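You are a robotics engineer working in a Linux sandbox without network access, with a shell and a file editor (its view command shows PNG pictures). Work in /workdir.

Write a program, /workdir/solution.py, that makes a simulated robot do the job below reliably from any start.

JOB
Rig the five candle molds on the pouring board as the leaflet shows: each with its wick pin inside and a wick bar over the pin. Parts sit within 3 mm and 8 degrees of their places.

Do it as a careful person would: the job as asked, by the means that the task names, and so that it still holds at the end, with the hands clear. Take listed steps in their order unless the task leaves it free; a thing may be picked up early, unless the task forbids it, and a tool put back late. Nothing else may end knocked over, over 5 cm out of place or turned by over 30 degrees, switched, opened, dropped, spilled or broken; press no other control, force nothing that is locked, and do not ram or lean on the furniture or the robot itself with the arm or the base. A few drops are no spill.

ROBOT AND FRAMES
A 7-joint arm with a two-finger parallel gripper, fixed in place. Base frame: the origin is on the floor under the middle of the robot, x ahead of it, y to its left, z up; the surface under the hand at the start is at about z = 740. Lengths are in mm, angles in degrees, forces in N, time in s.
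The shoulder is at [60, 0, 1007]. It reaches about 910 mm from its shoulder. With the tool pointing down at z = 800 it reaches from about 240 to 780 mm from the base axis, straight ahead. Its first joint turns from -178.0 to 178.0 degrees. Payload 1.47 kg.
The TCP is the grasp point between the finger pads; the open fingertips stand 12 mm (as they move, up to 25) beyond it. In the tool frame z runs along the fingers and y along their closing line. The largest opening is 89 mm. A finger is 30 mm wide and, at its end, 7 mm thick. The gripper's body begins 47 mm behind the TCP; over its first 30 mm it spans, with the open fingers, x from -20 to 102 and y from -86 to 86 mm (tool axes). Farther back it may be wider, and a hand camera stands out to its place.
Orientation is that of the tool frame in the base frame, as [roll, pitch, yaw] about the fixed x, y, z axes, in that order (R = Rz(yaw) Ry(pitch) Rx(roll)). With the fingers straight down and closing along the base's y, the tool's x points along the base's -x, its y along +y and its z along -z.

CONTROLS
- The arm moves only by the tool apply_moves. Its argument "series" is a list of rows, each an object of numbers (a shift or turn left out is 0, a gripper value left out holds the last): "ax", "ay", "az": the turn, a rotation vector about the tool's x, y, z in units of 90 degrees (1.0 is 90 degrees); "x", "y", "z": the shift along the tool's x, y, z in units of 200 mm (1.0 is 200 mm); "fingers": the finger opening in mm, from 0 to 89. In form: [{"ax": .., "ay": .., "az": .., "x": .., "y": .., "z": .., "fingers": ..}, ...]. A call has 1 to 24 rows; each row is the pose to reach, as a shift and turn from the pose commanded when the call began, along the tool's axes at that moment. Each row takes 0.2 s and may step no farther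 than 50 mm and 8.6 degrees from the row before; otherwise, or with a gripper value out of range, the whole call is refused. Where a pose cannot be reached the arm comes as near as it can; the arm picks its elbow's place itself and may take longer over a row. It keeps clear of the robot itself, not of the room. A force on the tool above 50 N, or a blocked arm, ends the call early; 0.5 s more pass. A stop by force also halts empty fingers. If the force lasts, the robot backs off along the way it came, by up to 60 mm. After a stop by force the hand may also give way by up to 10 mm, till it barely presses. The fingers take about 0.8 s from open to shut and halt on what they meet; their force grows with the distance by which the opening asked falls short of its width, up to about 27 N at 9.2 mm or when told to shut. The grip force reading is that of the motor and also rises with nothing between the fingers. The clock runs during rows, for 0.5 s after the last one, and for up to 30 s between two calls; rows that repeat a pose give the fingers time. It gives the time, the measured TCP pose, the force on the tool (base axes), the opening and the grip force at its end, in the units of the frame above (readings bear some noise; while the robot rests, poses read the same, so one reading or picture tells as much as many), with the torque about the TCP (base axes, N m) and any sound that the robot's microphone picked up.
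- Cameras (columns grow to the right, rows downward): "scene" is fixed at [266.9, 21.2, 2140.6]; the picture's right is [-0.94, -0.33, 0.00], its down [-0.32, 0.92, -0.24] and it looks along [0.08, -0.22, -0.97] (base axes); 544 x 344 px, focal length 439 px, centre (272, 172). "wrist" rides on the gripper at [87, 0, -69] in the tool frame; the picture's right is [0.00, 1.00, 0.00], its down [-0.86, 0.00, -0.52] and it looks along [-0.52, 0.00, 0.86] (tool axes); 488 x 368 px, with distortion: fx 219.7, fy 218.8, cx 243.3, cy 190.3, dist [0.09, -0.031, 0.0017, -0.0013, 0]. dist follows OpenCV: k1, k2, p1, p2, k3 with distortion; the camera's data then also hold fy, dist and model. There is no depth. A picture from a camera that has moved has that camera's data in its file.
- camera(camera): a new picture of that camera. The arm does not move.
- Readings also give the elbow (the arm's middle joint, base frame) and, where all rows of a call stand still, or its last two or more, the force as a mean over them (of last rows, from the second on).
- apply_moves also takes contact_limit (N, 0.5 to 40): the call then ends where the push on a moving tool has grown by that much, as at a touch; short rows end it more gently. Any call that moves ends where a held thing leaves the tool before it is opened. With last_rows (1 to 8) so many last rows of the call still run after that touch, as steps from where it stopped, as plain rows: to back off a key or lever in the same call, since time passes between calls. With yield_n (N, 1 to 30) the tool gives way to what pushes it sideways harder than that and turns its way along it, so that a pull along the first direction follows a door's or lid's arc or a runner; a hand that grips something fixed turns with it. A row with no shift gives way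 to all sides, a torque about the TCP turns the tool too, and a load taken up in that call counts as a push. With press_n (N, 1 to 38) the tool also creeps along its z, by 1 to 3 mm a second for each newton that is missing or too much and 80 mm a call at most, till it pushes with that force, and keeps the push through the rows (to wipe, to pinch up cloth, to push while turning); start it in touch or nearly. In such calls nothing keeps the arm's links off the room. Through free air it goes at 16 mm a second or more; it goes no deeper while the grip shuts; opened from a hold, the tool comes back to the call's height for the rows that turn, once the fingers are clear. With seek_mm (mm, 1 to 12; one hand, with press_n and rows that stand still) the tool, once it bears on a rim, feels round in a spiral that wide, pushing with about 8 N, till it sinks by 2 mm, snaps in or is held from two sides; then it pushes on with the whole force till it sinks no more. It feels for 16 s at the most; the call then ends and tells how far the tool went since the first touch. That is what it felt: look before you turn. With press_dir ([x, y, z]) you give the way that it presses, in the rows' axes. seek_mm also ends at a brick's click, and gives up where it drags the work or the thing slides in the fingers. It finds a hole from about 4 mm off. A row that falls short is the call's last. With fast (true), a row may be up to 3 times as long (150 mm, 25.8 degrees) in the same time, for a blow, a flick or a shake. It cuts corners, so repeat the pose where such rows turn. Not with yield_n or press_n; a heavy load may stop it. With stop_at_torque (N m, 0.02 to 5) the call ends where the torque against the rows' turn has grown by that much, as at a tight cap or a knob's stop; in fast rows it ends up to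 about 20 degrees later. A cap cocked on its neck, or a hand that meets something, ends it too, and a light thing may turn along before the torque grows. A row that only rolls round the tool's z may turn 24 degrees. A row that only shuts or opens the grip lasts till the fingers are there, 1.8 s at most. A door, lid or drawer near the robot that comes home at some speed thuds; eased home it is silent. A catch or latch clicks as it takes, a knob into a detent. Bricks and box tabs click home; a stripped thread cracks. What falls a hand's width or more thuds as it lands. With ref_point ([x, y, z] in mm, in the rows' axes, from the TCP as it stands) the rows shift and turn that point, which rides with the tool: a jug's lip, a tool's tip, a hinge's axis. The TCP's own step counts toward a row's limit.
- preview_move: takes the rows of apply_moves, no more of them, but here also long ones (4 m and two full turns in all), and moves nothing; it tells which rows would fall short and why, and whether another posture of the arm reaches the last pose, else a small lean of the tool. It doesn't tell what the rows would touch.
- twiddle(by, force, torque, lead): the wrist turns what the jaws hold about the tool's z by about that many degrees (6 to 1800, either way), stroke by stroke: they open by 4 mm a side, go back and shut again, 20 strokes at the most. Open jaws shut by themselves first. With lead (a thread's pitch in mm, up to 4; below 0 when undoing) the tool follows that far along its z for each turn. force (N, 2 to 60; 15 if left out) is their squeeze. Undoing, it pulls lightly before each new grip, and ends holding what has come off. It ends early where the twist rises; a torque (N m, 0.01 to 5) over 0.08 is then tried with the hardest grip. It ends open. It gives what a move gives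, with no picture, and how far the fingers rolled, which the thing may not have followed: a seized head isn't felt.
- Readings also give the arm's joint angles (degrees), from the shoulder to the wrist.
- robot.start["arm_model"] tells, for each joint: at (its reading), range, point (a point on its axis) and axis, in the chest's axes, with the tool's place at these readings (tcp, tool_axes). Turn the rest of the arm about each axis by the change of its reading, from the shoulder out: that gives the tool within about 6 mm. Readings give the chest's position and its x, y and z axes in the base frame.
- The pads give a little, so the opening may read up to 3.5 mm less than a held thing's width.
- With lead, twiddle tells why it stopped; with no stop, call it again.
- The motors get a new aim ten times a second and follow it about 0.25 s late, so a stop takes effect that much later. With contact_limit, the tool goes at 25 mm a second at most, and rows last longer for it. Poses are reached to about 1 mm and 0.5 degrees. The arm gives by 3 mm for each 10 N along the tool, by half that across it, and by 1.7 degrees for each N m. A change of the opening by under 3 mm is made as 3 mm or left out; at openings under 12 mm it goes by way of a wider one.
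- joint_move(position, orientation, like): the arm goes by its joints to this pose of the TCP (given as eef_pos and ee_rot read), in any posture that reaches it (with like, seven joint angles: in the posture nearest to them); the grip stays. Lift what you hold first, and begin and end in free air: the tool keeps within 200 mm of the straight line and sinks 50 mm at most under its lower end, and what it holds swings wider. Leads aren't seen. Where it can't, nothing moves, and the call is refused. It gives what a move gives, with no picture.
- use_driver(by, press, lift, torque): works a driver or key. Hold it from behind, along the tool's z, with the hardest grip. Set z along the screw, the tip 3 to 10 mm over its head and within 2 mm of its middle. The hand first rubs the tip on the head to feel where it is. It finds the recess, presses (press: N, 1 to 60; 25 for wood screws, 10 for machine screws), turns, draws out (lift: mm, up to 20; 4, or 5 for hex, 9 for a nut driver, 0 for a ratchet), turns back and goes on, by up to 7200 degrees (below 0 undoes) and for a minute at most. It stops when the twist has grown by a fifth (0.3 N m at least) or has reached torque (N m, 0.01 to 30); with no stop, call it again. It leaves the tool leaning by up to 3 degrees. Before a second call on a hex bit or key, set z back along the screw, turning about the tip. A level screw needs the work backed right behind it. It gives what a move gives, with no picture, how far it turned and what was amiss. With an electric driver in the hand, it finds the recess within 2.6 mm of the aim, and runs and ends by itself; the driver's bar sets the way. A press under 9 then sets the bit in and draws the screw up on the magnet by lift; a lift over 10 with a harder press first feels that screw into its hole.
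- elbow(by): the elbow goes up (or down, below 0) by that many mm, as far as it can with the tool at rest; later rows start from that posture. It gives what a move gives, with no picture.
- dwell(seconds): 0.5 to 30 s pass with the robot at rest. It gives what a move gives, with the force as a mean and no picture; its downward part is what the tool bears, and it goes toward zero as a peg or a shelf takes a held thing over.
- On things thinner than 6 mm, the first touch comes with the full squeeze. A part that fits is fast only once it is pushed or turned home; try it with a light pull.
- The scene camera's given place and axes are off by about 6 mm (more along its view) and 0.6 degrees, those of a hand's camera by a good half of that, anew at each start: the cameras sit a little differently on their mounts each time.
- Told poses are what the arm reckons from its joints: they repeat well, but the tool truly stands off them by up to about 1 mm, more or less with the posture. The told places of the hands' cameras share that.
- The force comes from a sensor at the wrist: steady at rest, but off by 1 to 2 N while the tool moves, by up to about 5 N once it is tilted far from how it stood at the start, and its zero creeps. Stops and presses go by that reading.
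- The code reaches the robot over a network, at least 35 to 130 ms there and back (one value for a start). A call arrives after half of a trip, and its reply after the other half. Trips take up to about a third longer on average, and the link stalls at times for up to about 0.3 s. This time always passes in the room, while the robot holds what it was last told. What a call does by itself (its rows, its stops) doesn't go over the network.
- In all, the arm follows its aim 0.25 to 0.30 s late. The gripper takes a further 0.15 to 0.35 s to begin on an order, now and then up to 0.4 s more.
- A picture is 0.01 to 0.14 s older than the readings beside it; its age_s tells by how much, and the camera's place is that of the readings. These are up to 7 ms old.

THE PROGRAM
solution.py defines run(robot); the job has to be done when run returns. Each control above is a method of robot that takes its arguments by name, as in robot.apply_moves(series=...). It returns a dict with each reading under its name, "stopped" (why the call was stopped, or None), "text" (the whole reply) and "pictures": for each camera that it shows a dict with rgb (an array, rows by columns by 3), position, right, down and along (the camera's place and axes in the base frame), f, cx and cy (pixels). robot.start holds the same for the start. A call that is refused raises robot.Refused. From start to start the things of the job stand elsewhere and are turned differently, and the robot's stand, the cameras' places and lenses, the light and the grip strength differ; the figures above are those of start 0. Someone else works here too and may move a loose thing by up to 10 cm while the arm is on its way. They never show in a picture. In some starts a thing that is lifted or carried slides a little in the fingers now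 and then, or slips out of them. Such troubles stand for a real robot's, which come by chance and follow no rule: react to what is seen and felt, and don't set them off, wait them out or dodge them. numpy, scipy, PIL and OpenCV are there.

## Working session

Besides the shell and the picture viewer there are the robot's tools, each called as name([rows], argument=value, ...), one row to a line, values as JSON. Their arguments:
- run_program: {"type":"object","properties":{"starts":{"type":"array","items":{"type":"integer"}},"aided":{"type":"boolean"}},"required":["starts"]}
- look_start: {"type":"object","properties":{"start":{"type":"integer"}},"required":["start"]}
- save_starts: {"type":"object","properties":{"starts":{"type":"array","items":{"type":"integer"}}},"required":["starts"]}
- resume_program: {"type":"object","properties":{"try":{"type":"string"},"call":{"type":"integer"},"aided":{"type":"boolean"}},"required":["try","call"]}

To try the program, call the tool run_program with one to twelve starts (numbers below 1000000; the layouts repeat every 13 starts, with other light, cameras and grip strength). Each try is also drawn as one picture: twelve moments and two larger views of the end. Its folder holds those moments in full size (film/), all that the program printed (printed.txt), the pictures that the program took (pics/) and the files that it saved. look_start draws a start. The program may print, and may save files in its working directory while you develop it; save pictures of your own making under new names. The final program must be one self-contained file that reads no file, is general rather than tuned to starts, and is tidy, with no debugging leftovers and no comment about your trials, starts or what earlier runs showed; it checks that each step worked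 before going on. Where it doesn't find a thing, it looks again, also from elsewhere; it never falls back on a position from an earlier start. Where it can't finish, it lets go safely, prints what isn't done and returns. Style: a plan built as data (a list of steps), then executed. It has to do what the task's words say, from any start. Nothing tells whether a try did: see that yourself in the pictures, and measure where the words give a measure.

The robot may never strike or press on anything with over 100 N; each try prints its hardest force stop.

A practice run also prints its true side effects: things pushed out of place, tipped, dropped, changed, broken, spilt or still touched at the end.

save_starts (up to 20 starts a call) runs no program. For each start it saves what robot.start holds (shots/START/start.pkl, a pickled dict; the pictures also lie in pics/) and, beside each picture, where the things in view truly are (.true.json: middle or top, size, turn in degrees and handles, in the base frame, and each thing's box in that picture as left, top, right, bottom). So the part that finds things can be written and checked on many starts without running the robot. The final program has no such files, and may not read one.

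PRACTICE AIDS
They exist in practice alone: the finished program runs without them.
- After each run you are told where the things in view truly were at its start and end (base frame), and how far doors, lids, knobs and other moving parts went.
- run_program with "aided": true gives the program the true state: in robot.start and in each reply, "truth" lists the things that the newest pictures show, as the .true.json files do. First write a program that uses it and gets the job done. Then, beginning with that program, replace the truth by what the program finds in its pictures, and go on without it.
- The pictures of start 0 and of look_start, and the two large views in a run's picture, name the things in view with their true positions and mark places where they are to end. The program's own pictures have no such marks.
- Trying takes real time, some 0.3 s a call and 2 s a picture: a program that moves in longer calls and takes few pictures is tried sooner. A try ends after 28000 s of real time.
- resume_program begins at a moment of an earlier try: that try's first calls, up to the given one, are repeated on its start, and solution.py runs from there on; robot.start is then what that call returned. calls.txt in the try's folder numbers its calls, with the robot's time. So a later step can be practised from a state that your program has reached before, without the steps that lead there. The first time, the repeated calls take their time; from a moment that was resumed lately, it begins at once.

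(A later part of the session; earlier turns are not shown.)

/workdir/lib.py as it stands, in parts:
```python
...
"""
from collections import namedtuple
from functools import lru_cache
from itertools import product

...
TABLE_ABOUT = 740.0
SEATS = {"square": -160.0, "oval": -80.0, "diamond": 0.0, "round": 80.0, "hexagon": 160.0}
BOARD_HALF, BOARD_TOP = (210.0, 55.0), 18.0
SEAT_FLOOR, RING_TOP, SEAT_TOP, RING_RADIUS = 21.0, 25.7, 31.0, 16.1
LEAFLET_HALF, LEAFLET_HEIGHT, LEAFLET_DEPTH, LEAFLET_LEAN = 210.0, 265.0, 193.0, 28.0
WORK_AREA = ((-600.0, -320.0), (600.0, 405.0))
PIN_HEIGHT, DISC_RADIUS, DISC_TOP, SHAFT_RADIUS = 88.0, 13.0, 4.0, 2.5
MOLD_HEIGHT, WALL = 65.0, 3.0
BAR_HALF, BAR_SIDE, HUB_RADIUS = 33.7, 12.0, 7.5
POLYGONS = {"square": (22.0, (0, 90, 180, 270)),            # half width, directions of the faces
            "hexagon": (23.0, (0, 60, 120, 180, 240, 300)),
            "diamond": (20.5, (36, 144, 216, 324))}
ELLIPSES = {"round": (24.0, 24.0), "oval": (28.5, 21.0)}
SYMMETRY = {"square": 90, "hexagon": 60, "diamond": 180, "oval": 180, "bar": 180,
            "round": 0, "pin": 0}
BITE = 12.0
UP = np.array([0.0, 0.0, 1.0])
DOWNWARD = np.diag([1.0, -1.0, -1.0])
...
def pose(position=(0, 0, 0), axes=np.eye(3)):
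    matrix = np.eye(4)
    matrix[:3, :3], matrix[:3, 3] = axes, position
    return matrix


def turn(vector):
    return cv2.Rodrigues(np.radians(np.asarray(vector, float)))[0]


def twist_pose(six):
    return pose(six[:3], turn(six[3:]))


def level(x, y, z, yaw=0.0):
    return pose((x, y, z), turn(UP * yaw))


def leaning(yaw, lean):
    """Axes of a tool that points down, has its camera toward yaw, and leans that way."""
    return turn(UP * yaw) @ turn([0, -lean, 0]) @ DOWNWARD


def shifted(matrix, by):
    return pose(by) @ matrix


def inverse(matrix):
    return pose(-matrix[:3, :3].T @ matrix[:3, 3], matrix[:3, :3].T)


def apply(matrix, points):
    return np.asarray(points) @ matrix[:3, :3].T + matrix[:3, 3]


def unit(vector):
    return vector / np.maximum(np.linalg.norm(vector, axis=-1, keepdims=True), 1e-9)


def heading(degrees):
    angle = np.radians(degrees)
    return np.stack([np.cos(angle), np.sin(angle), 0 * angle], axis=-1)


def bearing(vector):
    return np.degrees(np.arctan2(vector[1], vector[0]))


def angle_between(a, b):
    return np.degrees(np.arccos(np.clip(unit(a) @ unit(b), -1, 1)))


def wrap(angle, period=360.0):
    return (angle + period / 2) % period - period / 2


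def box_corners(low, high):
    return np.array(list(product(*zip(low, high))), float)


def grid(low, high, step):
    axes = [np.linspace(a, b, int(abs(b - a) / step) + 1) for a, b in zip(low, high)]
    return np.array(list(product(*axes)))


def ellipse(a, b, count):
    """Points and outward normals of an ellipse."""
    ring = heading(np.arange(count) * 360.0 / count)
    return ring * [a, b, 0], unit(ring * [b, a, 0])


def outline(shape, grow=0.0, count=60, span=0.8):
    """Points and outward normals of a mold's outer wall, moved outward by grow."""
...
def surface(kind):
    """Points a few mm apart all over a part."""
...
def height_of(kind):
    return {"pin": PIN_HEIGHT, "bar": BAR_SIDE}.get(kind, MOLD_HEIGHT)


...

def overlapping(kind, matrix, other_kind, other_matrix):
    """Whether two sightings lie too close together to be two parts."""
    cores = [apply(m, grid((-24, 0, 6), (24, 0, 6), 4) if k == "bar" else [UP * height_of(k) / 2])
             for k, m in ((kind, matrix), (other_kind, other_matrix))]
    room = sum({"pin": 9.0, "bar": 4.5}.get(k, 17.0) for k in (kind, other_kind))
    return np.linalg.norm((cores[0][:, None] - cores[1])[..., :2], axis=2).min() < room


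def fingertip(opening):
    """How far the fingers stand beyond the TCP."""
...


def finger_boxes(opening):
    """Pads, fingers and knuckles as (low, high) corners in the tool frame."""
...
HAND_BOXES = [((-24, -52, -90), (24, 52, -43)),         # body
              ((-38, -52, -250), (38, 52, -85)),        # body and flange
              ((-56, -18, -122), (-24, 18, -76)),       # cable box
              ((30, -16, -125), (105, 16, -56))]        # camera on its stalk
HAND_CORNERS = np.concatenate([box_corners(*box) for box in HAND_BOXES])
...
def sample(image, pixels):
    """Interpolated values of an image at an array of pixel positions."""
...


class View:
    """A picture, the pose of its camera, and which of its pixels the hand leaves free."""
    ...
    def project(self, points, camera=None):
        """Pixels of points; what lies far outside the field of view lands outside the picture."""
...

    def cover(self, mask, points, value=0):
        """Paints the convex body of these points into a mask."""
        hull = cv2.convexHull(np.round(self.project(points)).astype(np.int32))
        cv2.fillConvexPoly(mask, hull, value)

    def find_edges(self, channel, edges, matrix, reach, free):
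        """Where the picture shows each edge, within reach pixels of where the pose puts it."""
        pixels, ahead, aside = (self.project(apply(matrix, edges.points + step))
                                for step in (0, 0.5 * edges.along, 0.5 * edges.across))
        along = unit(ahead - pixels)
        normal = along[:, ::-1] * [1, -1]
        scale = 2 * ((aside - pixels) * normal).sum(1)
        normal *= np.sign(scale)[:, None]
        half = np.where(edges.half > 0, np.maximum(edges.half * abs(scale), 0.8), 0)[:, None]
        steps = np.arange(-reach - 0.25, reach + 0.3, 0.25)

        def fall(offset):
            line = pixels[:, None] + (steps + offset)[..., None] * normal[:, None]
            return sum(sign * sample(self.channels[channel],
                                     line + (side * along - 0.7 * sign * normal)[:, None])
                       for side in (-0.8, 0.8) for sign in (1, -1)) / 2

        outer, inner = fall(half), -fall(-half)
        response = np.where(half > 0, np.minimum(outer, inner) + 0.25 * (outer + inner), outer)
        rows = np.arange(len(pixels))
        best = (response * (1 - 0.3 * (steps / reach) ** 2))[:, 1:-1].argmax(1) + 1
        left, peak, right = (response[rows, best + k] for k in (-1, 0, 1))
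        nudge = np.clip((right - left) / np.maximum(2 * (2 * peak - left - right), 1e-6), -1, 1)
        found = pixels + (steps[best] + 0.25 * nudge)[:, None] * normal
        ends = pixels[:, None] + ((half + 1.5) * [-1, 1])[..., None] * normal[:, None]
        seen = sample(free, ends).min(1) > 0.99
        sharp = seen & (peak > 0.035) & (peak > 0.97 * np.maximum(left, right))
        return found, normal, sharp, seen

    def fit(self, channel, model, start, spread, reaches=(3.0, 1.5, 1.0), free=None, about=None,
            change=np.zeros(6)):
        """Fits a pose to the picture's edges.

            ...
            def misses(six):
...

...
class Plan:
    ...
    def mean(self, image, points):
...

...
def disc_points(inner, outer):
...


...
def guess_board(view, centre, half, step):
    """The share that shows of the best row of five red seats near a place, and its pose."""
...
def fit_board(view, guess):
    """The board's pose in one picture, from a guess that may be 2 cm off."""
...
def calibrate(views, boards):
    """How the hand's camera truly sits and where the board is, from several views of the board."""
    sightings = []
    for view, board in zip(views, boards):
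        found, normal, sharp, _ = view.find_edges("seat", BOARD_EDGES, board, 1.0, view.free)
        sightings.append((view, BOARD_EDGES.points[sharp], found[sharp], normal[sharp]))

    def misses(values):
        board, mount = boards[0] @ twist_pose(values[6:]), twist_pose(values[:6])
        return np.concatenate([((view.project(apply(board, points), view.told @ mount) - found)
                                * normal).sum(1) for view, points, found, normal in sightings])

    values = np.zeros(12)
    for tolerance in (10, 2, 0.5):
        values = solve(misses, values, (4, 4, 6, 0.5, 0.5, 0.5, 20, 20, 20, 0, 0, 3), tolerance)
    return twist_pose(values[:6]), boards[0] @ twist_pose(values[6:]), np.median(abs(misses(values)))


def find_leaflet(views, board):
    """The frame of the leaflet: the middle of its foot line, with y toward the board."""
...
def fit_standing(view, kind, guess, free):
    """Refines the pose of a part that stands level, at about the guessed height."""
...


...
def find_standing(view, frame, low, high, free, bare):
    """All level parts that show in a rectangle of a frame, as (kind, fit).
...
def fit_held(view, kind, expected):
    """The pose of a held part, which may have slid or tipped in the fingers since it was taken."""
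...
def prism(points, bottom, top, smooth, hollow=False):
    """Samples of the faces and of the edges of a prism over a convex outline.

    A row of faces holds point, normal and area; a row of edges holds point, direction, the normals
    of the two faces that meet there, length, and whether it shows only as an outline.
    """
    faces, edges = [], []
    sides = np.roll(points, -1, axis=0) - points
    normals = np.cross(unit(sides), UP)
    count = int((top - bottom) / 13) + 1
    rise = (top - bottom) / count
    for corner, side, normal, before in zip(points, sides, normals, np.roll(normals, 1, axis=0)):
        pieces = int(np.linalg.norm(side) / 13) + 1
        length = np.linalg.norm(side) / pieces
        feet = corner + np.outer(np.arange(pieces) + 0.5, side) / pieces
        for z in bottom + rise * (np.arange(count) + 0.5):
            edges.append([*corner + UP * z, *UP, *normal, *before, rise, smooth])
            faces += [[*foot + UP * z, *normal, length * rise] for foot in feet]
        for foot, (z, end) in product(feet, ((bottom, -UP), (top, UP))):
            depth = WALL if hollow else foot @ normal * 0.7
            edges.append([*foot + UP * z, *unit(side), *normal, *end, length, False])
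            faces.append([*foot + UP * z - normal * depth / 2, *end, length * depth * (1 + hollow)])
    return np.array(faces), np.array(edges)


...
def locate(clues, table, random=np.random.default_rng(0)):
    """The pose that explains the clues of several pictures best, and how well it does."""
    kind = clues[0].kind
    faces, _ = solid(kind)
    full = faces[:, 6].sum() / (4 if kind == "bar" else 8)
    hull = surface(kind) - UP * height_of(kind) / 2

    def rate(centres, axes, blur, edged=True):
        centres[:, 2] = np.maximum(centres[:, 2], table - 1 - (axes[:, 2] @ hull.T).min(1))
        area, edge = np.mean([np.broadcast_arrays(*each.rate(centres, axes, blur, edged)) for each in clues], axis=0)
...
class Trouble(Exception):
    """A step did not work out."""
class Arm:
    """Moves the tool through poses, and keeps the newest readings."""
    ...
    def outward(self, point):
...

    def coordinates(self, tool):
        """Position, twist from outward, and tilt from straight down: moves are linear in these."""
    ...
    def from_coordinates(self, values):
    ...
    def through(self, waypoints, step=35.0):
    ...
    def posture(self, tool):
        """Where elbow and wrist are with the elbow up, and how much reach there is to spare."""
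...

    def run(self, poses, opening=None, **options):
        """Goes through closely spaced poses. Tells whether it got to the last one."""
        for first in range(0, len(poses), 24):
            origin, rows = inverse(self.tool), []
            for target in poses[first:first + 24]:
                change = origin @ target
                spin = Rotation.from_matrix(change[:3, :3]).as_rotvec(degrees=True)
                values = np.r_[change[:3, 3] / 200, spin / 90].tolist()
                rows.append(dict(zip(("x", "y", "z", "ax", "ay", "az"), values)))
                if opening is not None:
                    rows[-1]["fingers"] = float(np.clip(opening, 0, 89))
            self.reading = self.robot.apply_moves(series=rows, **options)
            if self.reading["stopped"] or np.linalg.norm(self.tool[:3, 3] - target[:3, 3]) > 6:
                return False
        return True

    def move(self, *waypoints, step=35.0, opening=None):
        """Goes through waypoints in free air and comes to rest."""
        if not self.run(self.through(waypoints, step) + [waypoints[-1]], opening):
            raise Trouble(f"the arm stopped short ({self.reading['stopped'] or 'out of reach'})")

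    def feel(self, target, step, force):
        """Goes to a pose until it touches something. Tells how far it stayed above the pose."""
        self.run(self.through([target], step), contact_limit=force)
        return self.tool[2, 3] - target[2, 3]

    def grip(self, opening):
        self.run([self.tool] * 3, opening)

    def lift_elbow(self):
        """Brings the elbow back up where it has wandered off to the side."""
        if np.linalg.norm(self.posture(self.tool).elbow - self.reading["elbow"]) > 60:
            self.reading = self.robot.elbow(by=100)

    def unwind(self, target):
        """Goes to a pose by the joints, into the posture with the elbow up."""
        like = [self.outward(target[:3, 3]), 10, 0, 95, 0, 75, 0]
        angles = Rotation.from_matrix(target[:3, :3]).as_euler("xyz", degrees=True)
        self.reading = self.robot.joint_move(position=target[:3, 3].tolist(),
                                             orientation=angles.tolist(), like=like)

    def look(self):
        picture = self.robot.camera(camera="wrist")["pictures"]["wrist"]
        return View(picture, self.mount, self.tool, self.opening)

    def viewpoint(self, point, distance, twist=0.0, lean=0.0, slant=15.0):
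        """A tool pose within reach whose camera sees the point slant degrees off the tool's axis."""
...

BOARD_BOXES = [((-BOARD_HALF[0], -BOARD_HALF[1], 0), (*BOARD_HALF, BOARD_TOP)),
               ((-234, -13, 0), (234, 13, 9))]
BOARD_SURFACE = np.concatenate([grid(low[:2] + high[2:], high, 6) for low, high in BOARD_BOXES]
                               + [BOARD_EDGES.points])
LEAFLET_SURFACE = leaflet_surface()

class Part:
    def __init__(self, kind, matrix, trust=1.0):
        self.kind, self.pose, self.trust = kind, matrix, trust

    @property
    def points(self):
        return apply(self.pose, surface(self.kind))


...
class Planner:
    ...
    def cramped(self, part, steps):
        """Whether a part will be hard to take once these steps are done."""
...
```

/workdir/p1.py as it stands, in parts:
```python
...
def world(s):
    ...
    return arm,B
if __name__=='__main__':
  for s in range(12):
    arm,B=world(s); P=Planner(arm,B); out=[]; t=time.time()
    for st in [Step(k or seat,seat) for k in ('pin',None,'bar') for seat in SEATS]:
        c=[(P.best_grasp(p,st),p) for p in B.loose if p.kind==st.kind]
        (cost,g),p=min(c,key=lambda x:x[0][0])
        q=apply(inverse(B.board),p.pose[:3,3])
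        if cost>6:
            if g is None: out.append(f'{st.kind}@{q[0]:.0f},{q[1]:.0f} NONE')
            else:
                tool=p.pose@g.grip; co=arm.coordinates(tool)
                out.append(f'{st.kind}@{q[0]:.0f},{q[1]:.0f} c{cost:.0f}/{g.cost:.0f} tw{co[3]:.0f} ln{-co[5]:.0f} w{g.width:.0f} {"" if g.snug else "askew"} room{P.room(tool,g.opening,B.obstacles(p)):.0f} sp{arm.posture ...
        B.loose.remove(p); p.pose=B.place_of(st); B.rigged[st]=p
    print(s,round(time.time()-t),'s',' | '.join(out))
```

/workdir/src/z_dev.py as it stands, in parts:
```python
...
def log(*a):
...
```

```bash
cd /workdir && cp -r src src_v1 && cp lib.py lib_v1.py && python3 - <<'E'
import re
p='src/a_geom.py'; s=open(p).read()
s=s.replace('''from collections import namedtuple
from functools import lru_cache
''','''from collections import Counter, namedtuple
from functools import lru_cache, partial
''')
s=s.replace('''def overlapping(''','''def long_axis(kind):
    return 0 if kind == "bar" else 2


def tilt_of(kind, matrix):
    """How far a part is from upright. Molds and bars are the same either way up."""
    tilt = angle_between(matrix[:3, 2], UP)
    return tilt if kind == "pin" else min(tilt, 180 - tilt)


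def overlapping(''')
open(p,'w').write(s)
E
cat > src/c_loc.py <<'E'


def hole_shows(view, matrix):
    """Whether the upper face of a bar in this pose has the hole in it."""
    green = view.rgb[..., 1] - view.rgb[..., 0]
    flanks = np.r_[grid((-27, 0, 0), (-12, 0, 0), 3), grid((12, 0, 0), (27, 0, 0), 3)]
    hole, flank = (sample(green, view.project(apply(matrix, points + UP * BAR_SIDE))[None])
                   for points in (disc_points(0, 2.3), flanks))
    return np.percentile(hole, 30) < 0.75 * np.median(flank)


# ------------------------------------------------------------------------------------------------
# Finding a part that has fallen, however it lies
# ------------------------------------------------------------------------------------------------

# Rounds of the search: poses kept, variations of each, their size in mm, blur in pixels.
SEARCH_ROUNDS = ([(40, 20, 7.0, 3.0)] * 4 + [(24, 24, 4.0, 2.0)] * 6
                 + [(10, 40, 2.0, 1.2)] * 8 + [(3, 60, 0.8, 0.7)] * 10)


def prism(points, bottom, top, smooth=False, hollow=False):
    """Samples of the faces and of the edges of a prism over a convex outline.

    A row of faces holds point, normal and area. A row of edges holds point, direction, the normals
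    of the two faces that meet there, length, and whether the edge shows only as an outline.
    """
    faces, edges = [], []
    sides = np.roll(points, -1, axis=0) - points
    normals = np.cross(unit(sides), UP)
    count = int((top - bottom) / 13) + 1
    rise = (top - bottom) / count
    for corner, side, normal, before in zip(points, sides, normals, np.roll(normals, 1, axis=0)):
        pieces = int(np.linalg.norm(side) / 13) + 1
        length = np.linalg.norm(side) / pieces
        feet = corner + np.outer(np.arange(pieces) + 0.5, side) / pieces
        for z in bottom + rise * (np.arange(count) + 0.5):
            edges.append([*corner + UP * z, *UP, *normal, *before, rise, smooth])
            faces += [[*foot + UP * z, *normal, length * rise] for foot in feet]
        for foot, (z, end) in product(feet, ((bottom, -UP), (top, UP))):
            depth = WALL if hollow else 0.7 * foot @ normal
            edges.append([*foot + UP * z, *unit(side), *normal, *end, length, False])
            faces.append([*foot + UP * z - normal * depth / 2, *end, length * depth * (1 + hollow)])
    return np.array(faces), np.array(edges)


@lru_cache(maxsize=None)
def solid(kind):
    """The faces and edges of a part, about its middle."""
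    half = height_of(kind) / 2
    if kind == "pin":
        ring = ellipse(1, 1, 12)[0]
        prisms = [prism(ring * DISC_RADIUS, -half, DISC_TOP - half, True),
                  prism(ring * SHAFT_RADIUS, DISC_TOP - half, half - 2, True)]
    elif kind == "bar":
        corners = np.array([[1, 1, 0], [-1, 1, 0], [-1, -1, 0], [1, -1, 0]])
        prisms = [prism(corners * [BAR_HALF, half, 0], -half, half)]
    elif kind in ELLIPSES:
        prisms = [prism(ellipse(*ELLIPSES[kind], 16)[0], -half, half, True, True)]
    else:
        corners = outline(kind, 0, 2 * len(POLYGONS[kind][1]), 1.0)[0][::2]
        prisms = [prism(corners, -half, half, False, True)]
    return [np.concatenate(rows) for rows in zip(*prisms)]


class Clues:
    """Where the free pixels of a picture show the colour of a kind of part, and sharp edges."""

    def __init__(self, view, kind, free):
        self.view, self.kind = view, kind
        grey, green = view.channels["grey"], view.channels["green"]
        if kind == "bar":
            tint = np.clip((green - 0.2) / 0.25, 0, 1)
        else:
            size, scale = (15, 0.08) if kind == "pin" else (101, 0.14)
            spots = cv2.morphologyEx(np.maximum(grey, 0) * (green < 0.3), cv2.MORPH_TOPHAT,
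                                     np.ones((size, size), np.uint8))
            tint = np.tanh(spots / scale) * (view.rgb[..., 1] > 30)
        self.tint = tint * free
        lights = np.dstack([np.log(view.rgb + 15), 0.7 * grey]).astype(np.float32)
        dx, dy = cv2.Sobel(lights, -1, 1, 0) / 8, cv2.Sobel(lights, -1, 0, 1) / 8
        xx, yy, xy = (dx * dx).sum(2), (dy * dy).sum(2), (dx * dy).sum(2)
        scale = np.sqrt((xx + yy + 1e-6) * (cv2.GaussianBlur(xx + yy, (0, 0), 2.5) + 0.03 ** 2))
        maps = np.dstack([tint - 0.3, (yy - xx) / scale, -2 * xy / scale]) * free[..., None]
        self.maps = {blur: cv2.GaussianBlur(maps.astype(np.float32), (0, 0), blur)
                     for *_, blur in set(SEARCH_ROUNDS)}

    def guesses(self, count, table, random):
        """Centres and axes of random poses in which the part covers a pixel of its colour."""
        view, faces = self.view, solid(self.kind)[0]
        chance = self.tint.ravel().astype(float) ** 3 + 1e-9
        picks = random.choice(len(chance), count, p=chance / chance.sum())
        rays = (np.c_[np.unravel_index(picks, self.tint.shape)[::-1]] - view.centre) / view.focal
        rays /= 1 + 0.7 * view.distortion[0] * (rays ** 2).sum(1, keepdims=True)
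        rays = np.c_[rays, np.ones(count)] @ view.camera[:3, :3].T
        drop = view.eye[2] - table - random.triangular(0, 10, 110, count)
        points = view.eye + rays * (drop / np.maximum(-rays[:, 2], 0.2))[:, None]
        angles = random.uniform(0, 360, (count, 3))
        angles[:, 1] = random.normal(random.choice([0, 90, 90], count),
                                     random.choice([4, 15, 60], count))
        axes = Rotation.from_euler("ZYZ", angles, degrees=True).as_matrix()
        spots = faces[random.choice(len(faces), count)]
        upper = np.where((axes[:, 2] * spots[:, 3:6]).sum(1, keepdims=True) < 0, -1, 1)
        return points - (axes @ (upper * spots[:, :3])[..., None])[..., 0], axes

    def rate(self, centres, axes, blur):
        """How well each of many poses fits the colour and the edges, and whether it is in view."""
        (faces, edges), maps = solid(self.kind), self.maps[blur]

        def pixels(points):
            return self.view.project(centres[:, None] + points @ axes.transpose(0, 2, 1))

        sight = unit((self.view.eye - centres)[:, None] @ axes)[:, 0]
        facing = sight @ faces[:, 3:6].T
        area = np.maximum(facing, 0) * faces[:, 6] / faces[:, 6].sum() * 4
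        if self.kind != "bar":
            # Bare metal is grey only where it mirrors the ceiling.
            skyward = (2 * facing * (axes[:, 2] @ faces[:, 3:6].T)
                       - (sight * axes[:, 2]).sum(1, keepdims=True))
            area *= 2 * np.clip(2 * skyward, 0, 1)
        score = (area * sample(maps, pixels(faces[:, :3]))[..., 0]).sum(1)
        if blur < 3:
            one, other = sight @ edges[:, 6:9].T > 0, sight @ edges[:, 9:12].T > 0
            length = np.where(edges[:, 13] > 0, one ^ other, one | other) * edges[:, 12]
            here = pixels(edges[:, :3])
            x, y = np.moveaxis(unit(pixels(edges[:, :3] + edges[:, 3:6]) - here), -1, 0)
            grain = sample(maps, here)
            sharp = grain[..., 1] * (x * x - y * y) + grain[..., 2] * 2 * x * y
            score += 1.5 * (length * sharp).sum(1) / length.sum(1)
        return score, sample(self.view.free, pixels(np.zeros((1, 3))))[:, 0]


def locate(clues, table):
    """The pose of a part that fits the clues of several pictures best, and its score."""
    kind, random = clues[0].kind, np.random.default_rng(0)
    half = UP * height_of(kind) / 2

    def rate(centres, axes, blur):
        resting = table - 1 - (axes[:, 2] @ (surface(kind) - half).T).min(1)
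        centres[:, 2] = np.maximum(centres[:, 2], resting)
        scores, views = np.sum([each.rate(centres, axes, blur) for each in clues], axis=0)
        return scores / np.maximum(views, 3)

    batches = [each.guesses(2000, table, random) for each in clues * 2]
    scores = np.concatenate([rate(*batch, 3.0) for batch in batches])
    centres, axes = (np.concatenate(values) for values in zip(*batches))
    for keep, tries, size, blur in SEARCH_ROUNDS:
        order, count = np.argsort(-scores)[:keep].repeat(tries), keep * tries
        sizes = size * random.uniform(0.1, 1.3, (count, 1))
        sizes[::tries] = 0
        spins = 1.5 * sizes * random.normal(size=(count, 3))
        spins[3::4, long_axis(kind)] = random.uniform(-180, 180, count // 4)
        centres = centres[order] + 0.7 * sizes * random.normal(size=(count, 3))
        axes = axes[order] @ Rotation.from_rotvec(spins, degrees=True).as_matrix()
        axes[2::tries] = axes[2::tries] @ DOWNWARD
        scores = rate(centres, axes, blur)
        best = scores.reshape(keep, tries).argmax(1) + np.arange(keep) * tries
        centres, axes, scores = centres[best], axes[best], scores[best]
    best = scores.argmax()
    matrix = pose(centres[best], axes[best])
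    if kind == "bar":
        rolls = [matrix @ twist_pose([0, 0, 0, roll, 0, 0]) for roll in (0, 90, 180, 270)]
        matrix = max(rolls, key=lambda rolled: rolled[2, 2])
        holes = [hole_shows(each.view, matrix @ pose(-half)) for each in clues
                 if sample(each.tint, each.view.project(matrix[None, None, :3, 3]))[0, 0] >= 0
                 and angle_between(each.view.eye - matrix[:3, 3], matrix[:3, 2]) < 45]
        if sum(holes) <= len(holes) / 2:
            matrix = matrix @ twist_pose([0, 0, 0, 90, 0, 0])
    return matrix @ pose(-half), scores[best]
E
python3 - <<'E'
p='/workdir/src/c_loc.py'; s=open(p).read()
a=s.index('    matrix = pose(centres[best], axes[best])\n')
s=s[:a]+'''    return pose(centres[best] - axes[best] @ half, axes[best]), scores[best]


def rolled_bar(views, matrix):
    """The pose of a bar, rolled about its length so that the hole is where the pictures show it."""
    axis = pose(UP * BAR_SIDE / 2)
    rolls = [matrix @ axis @ twist_pose([0, 0, 0, roll, 0, 0]) @ inverse(axis)
             for roll in (0, 90, 180, 270)]
    upward, sideways = sorted(rolls, key=lambda rolled: -rolled[2, 2])[:2]
    top = apply(upward, UP * BAR_SIDE)
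    holes = [hole_shows(view, upward) for view in views
             if view.sees(top) and angle_between(view.eye - top, upward[:3, 2]) < 45]
    return upward if sum(holes) >= len(holes) / 2 else sideways
'''
open(p,'w').write(s)
p='/workdir/src/b_view.py'; s=open(p).read()
s=s.replace('''    def cover(self, mask''','''    def sees(self, point):
        return sample(self.free, self.project(point)[None, None])[0, 0] > 0.5

    def cover(self, mask''')
open(p,'w').write(s)

p='/workdir/src/d_arm.py'; s=open(p).read()
a=s.index('    def run(self'); b=s.index('    def look(self')
s=s[:a]+'''    def run(self, poses, opening=None, **options):
        """Goes through closely spaced poses, as far as the first touch if one is asked for."""
        for first in range(0, len(poses), 24):
            origin, rows = inverse(self.tool), []
            for target in poses[first:first + 24]:
                change = origin @ target
                spin = Rotation.from_matrix(change[:3, :3]).as_rotvec(degrees=True)
                values = np.r_[change[:3, 3] / 200, spin / 90].tolist()
                rows.append(dict(zip(("x", "y", "z", "ax", "ay", "az"), values)))
                if opening is not None:
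                    rows[-1]["fingers"] = float(np.clip(opening, 0, 89))
            self.reading = self.robot.apply_moves(series=rows, **options)
            stopped = self.reading["stopped"]
            if stopped and options and "left the tool" not in stopped:
                return
            if stopped or np.linalg.norm(self.tool[:3, 3] - target[:3, 3]) > 6:
                raise Trouble(stopped or "the arm fell short")

    def move(self, *waypoints, step=35.0, opening=None):
        """Goes through waypoints in free air and comes to rest."""
        self.run(self.through(waypoints, step) + [waypoints[-1]], opening)

    def feel(self, target, step, force):
        """Goes to a pose until it touches something. Tells how far it stayed above the pose."""
        self.run(self.through([target], step), contact_limit=force)
        return self.tool[2, 3] - target[2, 3]

    def grip(self, opening):
        self.run([self.tool] * 3, opening)

    def pause(self, seconds):
        self.reading = self.robot.dwell(seconds=seconds)

    def is_wound(self, limit):
        """Whether the upper arm has rolled so far that the first joint may run out of range."""
        return abs(self.reading["joint angles"][2]) > limit

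    def unwind(self, target):
        """Goes to a pose by the joints, into the posture with the elbow up."""
        like = [self.outward(target[:3, 3]), 10, 0, 95, 0, 75, 0]
        angles = Rotation.from_matrix(target[:3, :3]).as_euler("xyz", degrees=True)
        self.reading = self.robot.joint_move(position=target[:3, 3].tolist(),
                                             orientation=angles.tolist(), like=like)

    def rest_pose(self, table):
        """A pose high above the near side of the table, clear of everything."""
        yaw = self.outward(self.tool[:3, 3])
        x, y, _ = self.shoulder + 430 * heading(yaw)
        return pose((x, y, table + 280), leaning(yaw, 0))

'''+s[b:]
open(p,'w').write(s)

p='/workdir/src/e_bench.py'; s=open(p).read()
a=s.index('class Part:')
s=s[:a].rstrip()+'''

# The place of one part. Slots are listed in the order of the leaflet: pins, molds, bars.
Slot = namedtuple("Slot", "kind seat")
SLOTS = [Slot(kind or seat, seat) for kind in ("pin", None, "bar") for seat in SEATS]


def slots_below(slot):
    return [other for other in SLOTS[:SLOTS.index(slot)] if other.seat == slot.seat]


class Part:
    """A part and its pose. It counts as fallen if it is not upright on the table or in a slot."""

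    def __init__(self, kind, matrix, trust=1.0, fallen=False):
        self.kind, self.pose, self.trust, self.fallen = kind, matrix, trust, fallen

    @property
    def points(self):
        return apply(self.pose, surface(self.kind))

    @property
    def middle(self):
        return middle(self.kind, self.pose)

    def overlaps(self, other):
        return overlapping(self.kind, self.pose, other.kind, other.pose)


class Bench:
    """The board, the leaflet, the loose parts, and the parts that are in their slots."""

    def __init__(self, board, leaflet):
        self.board, self.leaflet = board, leaflet
        self.loose, self.rigged = [], {}

    @property
    def table(self):
        return self.board[2, 3]

    @property
    def parts(self):
        return self.loose + list(self.rigged.values())

    @property
    def fallen(self):
        return [part for part in self.loose if part.fallen]

    @property
    def missing(self):
        """The kinds of the parts whose whereabouts are not known, the large ones first."""
        lack = Counter(slot.kind for slot in SLOTS) - Counter(part.kind for part in self.parts)
        return sorted(lack.elements(), key=lambda kind: (kind not in SEATS, kind))

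    def place_of(self, slot):
        """The pose in which the part of a slot has to end."""
        if slot.kind == "bar":
            return self.board @ level(SEATS[slot.seat], 0, SEAT_FLOOR + MOLD_HEIGHT, 90)
        return self.board @ level(SEATS[slot.seat], 0, SEAT_FLOOR)

    def is_open(self, slot):
        return slot not in self.rigged and all(below in self.rigged for below in slots_below(slot))

    def is_covered(self, slot):
        return any(slot in slots_below(other) for other in self.rigged)

    def forget(self, part):
        """Takes a part off the lists, along with what rests on it."""
        gone = {slot for slot, other in self.rigged.items() if other is part}
        self.loose = [other for other in self.loose if other is not part]
        self.rigged = {slot: other for slot, other in self.rigged.items()
                       if gone.isdisjoint([slot, *slots_below(slot)])}

    def obstacles(self, without=None, seat=None):
        """Points on everything but one part and what is in one seat, each with a radius."""
        parts = self.loose + [part for slot, part in self.rigged.items() if slot.seat != seat]
        groups = [(apply(self.board, BOARD_SURFACE), 1.0), (apply(self.leaflet, LEAFLET_SURFACE), 9.0)]
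        groups += [(part.points, 1.5) for part in parts if part is not without]
        return np.concatenate([np.c_[points, np.full(len(points), radius)] for points, radius in groups])

    def on_table(self, point):
        x, y, _ = apply(inverse(self.board), point)
        return WORK_AREA[0][0] < x < WORK_AREA[1][0] and WORK_AREA[0][1] < y < WORK_AREA[1][1]

    def mask(self, view, parts, boxes=()):
        """The pixels that are not taken up by the hand, the leaflet, these parts and these boxes."""
        free = view.free.copy()
        view.cover(free, apply(self.leaflet, LEAFLET_SURFACE * 1.02))
        for part in parts:
            view.cover(free, part.points)
        for box in boxes:
            view.cover(free, apply(self.board, box_corners(*box)))
        return free

    def note(self, view, fading=0.9):
        """Adds the parts that a picture shows standing on the table, or refines their poses."""
        others = self.fallen + list(self.rigged.values())
        below = apply(inverse(self.board), view.eye)
        low = np.maximum(below[:2] - below[2], np.array(WORK_AREA[0]) - 40)
        high = np.minimum(below[:2] + below[2], np.array(WORK_AREA[1]) + 40)
        for part in self.loose:
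            part.trust *= fading
        for kind, fit in find_standing(view, self.board, low, high, self.mask(view, others),
                                       self.mask(view, others, BOARD_BOXES)):
            distance = np.linalg.norm(view.eye - fit.pose[:3, 3])
            part = Part(kind, fit.pose, fit.support * fit.seen ** 2 * min(1, 250 / distance))
            rivals = [old for old in self.loose if old.overlaps(part)]
            if self.on_table(part.middle) and all(
                    part.trust > old.trust and not old.fallen for old in rivals):
                self.loose = [old for old in self.loose if old not in rivals] + [part]

    def sightings(self, views, part, slot=None):
        """The fits of an upright part in those pictures that have a plain view of it."""
        others = self.loose + [other for place, other in self.rigged.items()
                               if slot is None or place.seat != slot.seat]
        fits = []
        for view in views:
            distance = np.linalg.norm(view.eye - part.middle)
            if distance < 380 and view.sees(part.middle):
                before = [other for other in others if other is not part
                          and np.linalg.norm(view.eye - other.middle) < distance + 20]
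                free = self.mask(view, before, BOARD_BOXES * (slot is None and part.kind not in SEATS))
                fits.append(fit_standing(view, part.kind, part.pose, free))
        return [fit for fit in fits if fit.seen > 0.8]

    def bears_out(self, fits, part, slot=None):
        """Whether fits show a part where it is thought to be; in a slot, to the tolerance asked."""
        changes = [inverse(part.pose) @ fit.pose for fit in fits if fit.support > 0.35]
        if not changes or slot is None:
            return bool(changes)
        x, y, yaw = np.mean([[*change[:2, 3], bearing(change[:3, 0])] for change in changes], axis=0)
        return np.hypot(x, y) < 2.5 and abs(yaw) < 6

    def check(self, views):
        """Forgets the upright parts that the pictures show not to be there. Returns them."""
        entries = [(part, None) for part in self.loose if not part.fallen]
        entries += [(part, slot) for slot, part in self.rigged.items()
                    if slot.kind != "pin" or not self.is_covered(slot)]
        gone = [part for part, slot in entries
                if (fits := self.sightings(views, part, slot)) and not self.bears_out(fits, part, slot)]
        for part in gone:
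            self.forget(part)
        return gone

    def search(self, views, kind):
        """The likeliest pose of one more part of a kind in these pictures, and its score."""
        known = [part for part in self.parts if (part.kind == "bar") == (kind == "bar")]
        clues = []
        for view in views:
            area = np.zeros_like(view.free)
            cells = apply(self.board, grid((*WORK_AREA[0], 0), (*WORK_AREA[1], 0), 25))
            view.cover(area, cells[np.linalg.norm(cells - view.eye, axis=1) < 520], 1)
            free = cv2.erode(self.mask(view, known, CLAMP_BOXES), np.ones((5, 5), np.uint8))
            clues.append(Clues(view, kind, free * area))
        matrix, score = locate(clues, self.table)
        return (rolled_bar(views, matrix) if kind == "bar" else matrix), score

    def admit(self, views, kind, matrix):
        """Lists a part that was found: in a slot, upright on the table, or fallen."""
        part = Part(kind, matrix, fallen=True)
        if tilt_of(kind, matrix) < 10:
            for slot in filter(self.is_open, SLOTS):
                placed = Part(slot.kind, self.place_of(slot))
                if (slot.kind == kind and np.linalg.norm(placed.middle - part.middle) < 5
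                        and self.bears_out(self.sightings(views, placed, slot), placed, slot)):
                    self.rigged[slot] = placed
                    return
            if part.middle[2] - height_of(kind) / 2 < self.table + 3:
                part = Part(kind, level(*part.middle[:2], self.table, bearing(matrix[:3, 0])))
        self.loose.append(part)

    def review(self, views, centre):
        """Brings the lists up to date with pictures from around a point.

        Returns the places farther off at which a missing part seems to lie.
        """
        def is_near(point):
            return np.linalg.norm((point - centre)[:2]) < 120

        for part in self.fallen:
            if is_near(part.middle):
                self.forget(part)
        for _ in range(2):
            leads, settled = [], set()
            for kind in self.missing:
                if kind not in settled:
                    matrix, score = self.search(views, kind)
                    point = middle(kind, matrix)
                    if score > SURE_SCORE and is_near(point):
                        self.admit(views, kind, matrix)
                    else:
                        settled.add(kind)
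                        leads += [point] * (score > LEAD_SCORE and not is_near(point))
            if not self.check(views):
                break
        return leads
'''
s=s.replace('''BOARD_BOXES = [((-BOARD_HALF[0], -BOARD_HALF[1], 0), (*BOARD_HALF, BOARD_TOP)),
               ((-234, -13, 0), (234, 13, 9))]
''','''SURE_SCORE, LEAD_SCORE = 0.6, 0.35
CLAMP_BOXES = [((-234, -13, 0), (-208, 13, 9)), ((208, -13, 0), (234, 13, 9))]
BOARD_BOXES = [((-BOARD_HALF[0], -BOARD_HALF[1], 0), (*BOARD_HALF, BOARD_TOP)), *CLAMP_BOXES]
''')
open(p,'w').write(s)
E
cat > src/f_plan.py <<'E'

# ------------------------------------------------------------------------------------------------
# Choosing grasps and ways
# ------------------------------------------------------------------------------------------------

# grip is the pose of the tool in the part's frame. A grasp that is not snug lets the part turn
# in the fingers, so it only serves to bring the part to a free spot.
Grasp = namedtuple("Grasp", "grip width opening snug")
SNUG_DIRECTIONS = {"bar": (0, 90, 180, 270), "oval": (90, 270), "round": (), "pin": (),
                   **{shape: faces for shape, (_, faces) in POLYGONS.items()}}
LEANS = (0, 10, -10, 20, -20, 30, -30, 40, 50, 60)
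SLIDES = (0, 9, -9, 15, -15, 24, -24)
VIEW_ANGLES = [(0, 35), (-90, -8), (0, -8), (90, -8), (-50, 30), (50, 30), (-90, 20), (90, 20),
               (0, 15), (-30, 45), (30, 45)]
TIP_GAP, CARRY, RELEASE = 3.0, 128.0, 9.0
REGRASP_COST, LYING_COST = 12.0, 50.0


def lowest(tool, opening):
    """The height of the lowest corner of the fingertips."""
    return apply(tool, box_corners((-15, -opening / 2 - 7, 0),
                                   (15, opening / 2 + 7, fingertip(opening))))[:, 2].min()


def distances(points, boxes):
    """How far each point is from the nearest of several boxes."""
    low, high = np.array(boxes).transpose(1, 0, 2)[:, :, None]
    return np.sqrt((np.maximum(np.maximum(low - points, points - high), 0) ** 2).sum(2).min(0))


def carried(kind, grasp):
    """Points on a held part, in the tool frame."""
    return apply(inverse(grasp.grip), surface(kind))


def variants(kind, matrix):
    """The poses of a part that look the same as this one."""
    return [matrix @ level(0, 0, 0, yaw) for yaw in range(0, 360, SYMMETRY[kind] or 15)]


def closings(part):
    """The lines along which the fingers can close on a part: direction, snugness and cost."""
    kind, axes = part.kind, part.pose[:3, :3]
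    length = axes[:, long_axis(kind)]
    faces = [axes @ heading(angle) for angle in SNUG_DIRECTIONS[kind]]
    faces += [axes[:, 2], -axes[:, 2]] * (kind == "bar")
    found = [(face, True, (face[2] / 0.18) ** 2 + 3 * abs(face @ length))
             for face in faces if abs(face[2]) < 0.37]
    for direction in heading(bearing(length) + np.arange(0, 360, 15.0)):
        if abs(direction @ length) < (0.51 if kind == "bar" else 0.1):
            found.append((direction, not faces, 4.0 * bool(faces)))
    return found


def make_grasp(part, closing, lean, slide, rise, table):
    """The tool's pose in a part's frame, the width there and how far the pads reach over it."""
    kind, length = part.kind, part.pose[:3, long_axis(part.kind)]
    ahead = unit(np.cross(UP, closing))
    axes = np.c_[ahead, closing, np.cross(ahead, closing)] @ turn([0, lean, 0])
    centre, upper = {"pin": (36, 28), "bar": (BAR_SIDE / 2, 0)}.get(kind, (32.5, 32.5 - BITE))
    anchor = apply(part.pose, UP * (centre + upper * part.pose[2, 2]))
    anchor = anchor + slide * (length if abs(length @ ahead) > 0.5 else ahead)
    local = (part.points - anchor) @ axes
    width = 2 * abs(local[(abs(local[:, 0]) < 18) & (local[:, 2] < BITE + 2), 1]).max(initial=1)
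    tool = pose(anchor - axes[:, 2] * (fingertip(width) - BITE), axes)
    floor = max(table, part.points[:, 2].min()) + TIP_GAP
    tool = shifted(tool, UP * (max(floor - lowest(tool, width), 0) + rise))
    grip = inverse(part.pose) @ tool
    core = surface(kind) if kind == "bar" else grid((0, 0, 0), UP * height_of(kind), 2)
    x, _, z = apply(inverse(grip), core).T
    return grip, width, np.minimum(15 - abs(x), fingertip(width) - z).max()


class Planner:
    """Weighs poses of the tool by reach and by the room around the hand."""

    def __init__(self, arm, bench):
        self.arm, self.bench = arm, bench

    def room(self, tool, opening, obstacles, held=None):
        """The least distance from the hand, the forearm and a held part to anything else."""
        boxes = finger_boxes(opening) + HAND_BOXES
        if held is not None:
            boxes.append((held.min(0), held.max(0)))
        local = apply(inverse(tool), obstacles[:, :3])
        near = (abs(local[:, :2] - [25, 0]) < 130).all(1) & (local[:, 2] < 130)
        hand = (distances(local[near], boxes) - obstacles[near, 3]).min(initial=50)
        elbow, wrist, _ = self.arm.posture(tool)
        links = wrist + np.outer([0, 0.2, 0.4, 0.6], elbow - wrist)
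        forearm = np.linalg.norm(obstacles[::3, None, :3] - links, axis=2).min() - 75
        corners = apply(tool, HAND_CORNERS)
        table = min(corners[:, 2].min(), wrist[2] - 70) - self.bench.table
        wall = apply(inverse(self.bench.leaflet), corners)[:, 1].min() + LEAFLET_DEPTH
        return min(hand, forearm, table, wall)

    def raised(self, tool, held=None):
        """The pose straight above at which hand and held part pass over everything."""
        points = HAND_CORNERS if held is None else np.r_[HAND_CORNERS, held]
        bottom = min(lowest(tool, 17.0), apply(tool, points)[:, 2].min())
        return shifted(tool, UP * max(self.bench.table + CARRY - bottom, 0))

    def cost(self, tool, opening, obstacles, held=None):
        """How awkward a pose is to go down to; infinite where it can't be done."""
        twist, *tilt = self.arm.coordinates(tool)[3:]
        if abs(twist) + 0.7 * np.linalg.norm(tilt) > 140:
            return np.inf
        spares = [self.arm.posture(each).spare for each in (tool, self.raised(tool, held))]
        room = self.room(tool, opening, obstacles) if 6 < min(spares) and max(spares) < 460 else 0
        if room < 2:
            return np.inf
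        return ((twist / 100) ** 2 + (max(40 - min(spares), max(spares) - 400, 0) / 17) ** 2
                + (max(14 - room, 0) / 4) ** 2)

    def grasps(self, part, worth=lambda cost: True):
        """Yields the ways to take a part with their costs, as long as they are worth a try."""
        obstacles = self.bench.obstacles(part)
        slides = SLIDES if part.fallen or part.kind == "bar" else (0,)
        rises = (0, 4, 8) if part.fallen else (0,)
        options = [(extra + (lean / 22) ** 2 + (slide / 12) ** 2 + rise / 4,
                    closing, snug, lean, slide, rise) for (closing, snug, extra), lean, slide, rise
                   in product(closings(part), LEANS, slides, rises)]
        for base, closing, snug, *shape in sorted(options, key=lambda option: option[0]):
            if not worth(base):
                return
            grip, width, overlap = make_grasp(part, closing, *shape, self.bench.table)
            held = apply(inverse(grip), surface(part.kind))
            if (overlap < (3 if part.kind == "pin" else 4.5) or distances(held, HAND_BOXES).min() < 3
                    or width > (8 if part.kind == "pin" else 76)):
                continue
            base += (max(8 - overlap, 0) / 2.5) ** 2
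            cost, opening = min((extra + self.cost(part.pose @ grip, opening, obstacles, held), opening)
                                for opening, extra in ((min(width + 22, 88), 0), (width + 12, 1.5)))
            if worth(base + cost) and cost < np.inf:
                yield base + cost, Grasp(grip, width, opening, snug and not part.fallen)

    def slot_goal(self, part, grasp, slot):
        """The easiest of the poses in which a held part fills a slot, with its cost."""
        held, obstacles = carried(part.kind, grasp), self.bench.obstacles(part, slot.seat)
        return min(((self.cost(goal @ grasp.grip, grasp.width + RELEASE, obstacles, held), goal)
                    for goal in variants(part.kind, self.bench.place_of(slot))),
                   key=lambda option: option[0])

    def spots(self, part):
        """Free spots on the table in front of the board, each with a cost, the best first."""
        others, found = self.bench.obstacles(part)[:, :2], []
        for place in apply(self.bench.board, grid((-320, 130, 0), (320, 290, 0), 40)):
            clear = np.linalg.norm(others - place[:2], axis=1).min()
            if clear > 45 and 380 < np.linalg.norm((place - self.arm.shoulder)[:2]) < 660:
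                way = np.linalg.norm(place - part.middle)
                found.append((way / 200 + (max(85 - clear, 0) / 12) ** 2, place))
        return sorted(found, key=lambda spot: spot[0])

    def stances(self, part, grasp):
        """The leans of the tool at which a held part can be set down, each with a cost."""
        kind, found = part.kind, []
        up_x, _, up_z = grasp.grip[2, :3]
        exact = wrap(np.degrees(np.arctan2(up_x, -up_z)), 360 if kind == "pin" else 180)
        for lean in np.r_[exact, -55:80:5] if part.fallen else [exact]:
            axes = leaning(0, lean) @ grasp.grip[:3, :3].T
            # A part that is let go at a smaller tilt than this rocks upright by itself.
            share = tilt_of(kind, pose(axes=axes)) / {"pin": 12, "bar": 32}.get(kind, 6)
            slope = 90 - angle_between(axes[:, long_axis(kind)], UP) + 8 * (kind == "pin")
            if -56 < lean < 80 and share < 1:
                found.append((6 * share ** 2 + (lean / 30) ** 2, lean))
            elif -56 < lean < 80 and abs(slope) < 4:
                found.append((LYING_COST + (lean / 30) ** 2, lean))
        return sorted(found)[:5]

    def spot_goal(self, part, grasp, spots, bound=np.inf):
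        """The easiest pose to set a held part down in, if possible upright, with its cost."""
        best, held = (bound, None), carried(part.kind, grasp)
        obstacles, table = self.bench.obstacles(part), self.bench.table
        for (extra, lean), (base, place) in product(self.stances(part, grasp), spots[:8]):
            for twist in (0, 60, -60):
                if extra + base + (twist / 100) ** 2 >= best[0]:
                    break
                tool = pose(axes=leaning(self.arm.outward(place) + twist, lean))
                points = apply(tool, held)
                gap = max(points[:, 2].min() + 2 - lowest(tool, grasp.width), 0)
                if gap < (5 if part.kind == "bar" else 2):
                    tool[:3, 3] = *(place - points.mean(0))[:2], table + gap - points[:, 2].min()
                    cost = self.cost(tool, grasp.width + RELEASE, obstacles, held)
                    best = min(best, (extra + base + gap / 2 + cost, tool @ inverse(grasp.grip)),
                               key=lambda option: option[0])
        return best

    def best_grasp(self, part, slot=None):
        """The easiest grasp that brings a part to a slot, or else to a free spot, with its cost."""
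        best, chosen, spots = np.inf, None, self.spots(part)
        detour = REGRASP_COST if slot else 0
        for cost, grasp in self.grasps(part, lambda cost: cost < best):
            if slot and grasp.snug and (rest := self.slot_goal(part, grasp, slot)[0]) < best - cost:
                best, chosen = cost + rest, grasp
            rest, goal = self.spot_goal(part, grasp, spots, best - cost - detour)
            if goal is not None:
                best, chosen = cost + detour + rest, grasp
        return best, chosen

    def effort(self, part):
        """The cost of the easiest grasp of a part."""
        best = np.inf
        for cost, grasp in self.grasps(part, lambda cost: cost < best):
            best = min(best, cost + 3 * (not grasp.snug))
        return best

    def is_cramped(self, part):
        """Whether a loose part will be much harder to take once its turn has come."""
        empty, filled = (Bench(self.bench.board, self.bench.leaflet) for _ in range(2))
        filled.rigged = {slot: Part(slot.kind, filled.place_of(slot)) for slot in SLOTS
                         if slot.kind not in ("bar", part.kind)}
        now, then = (Planner(self.arm, bench).effort(part) for bench in (empty, filled))
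        return then > max(now + 2, 5)

    def viewpoints(self, point):
        """Up to four tool poses from which the camera sees a point from different sides."""
        obstacles, chosen = self.bench.obstacles(), []
        for twist, lean in VIEW_ANGLES:
            tool = self.raised(self.arm.viewpoint(point, 260, twist, lean, 20))
            eye = (tool @ self.arm.camera_place)[:3, 3]
            if self.cost(tool, 0, obstacles) < 4.5 and all(
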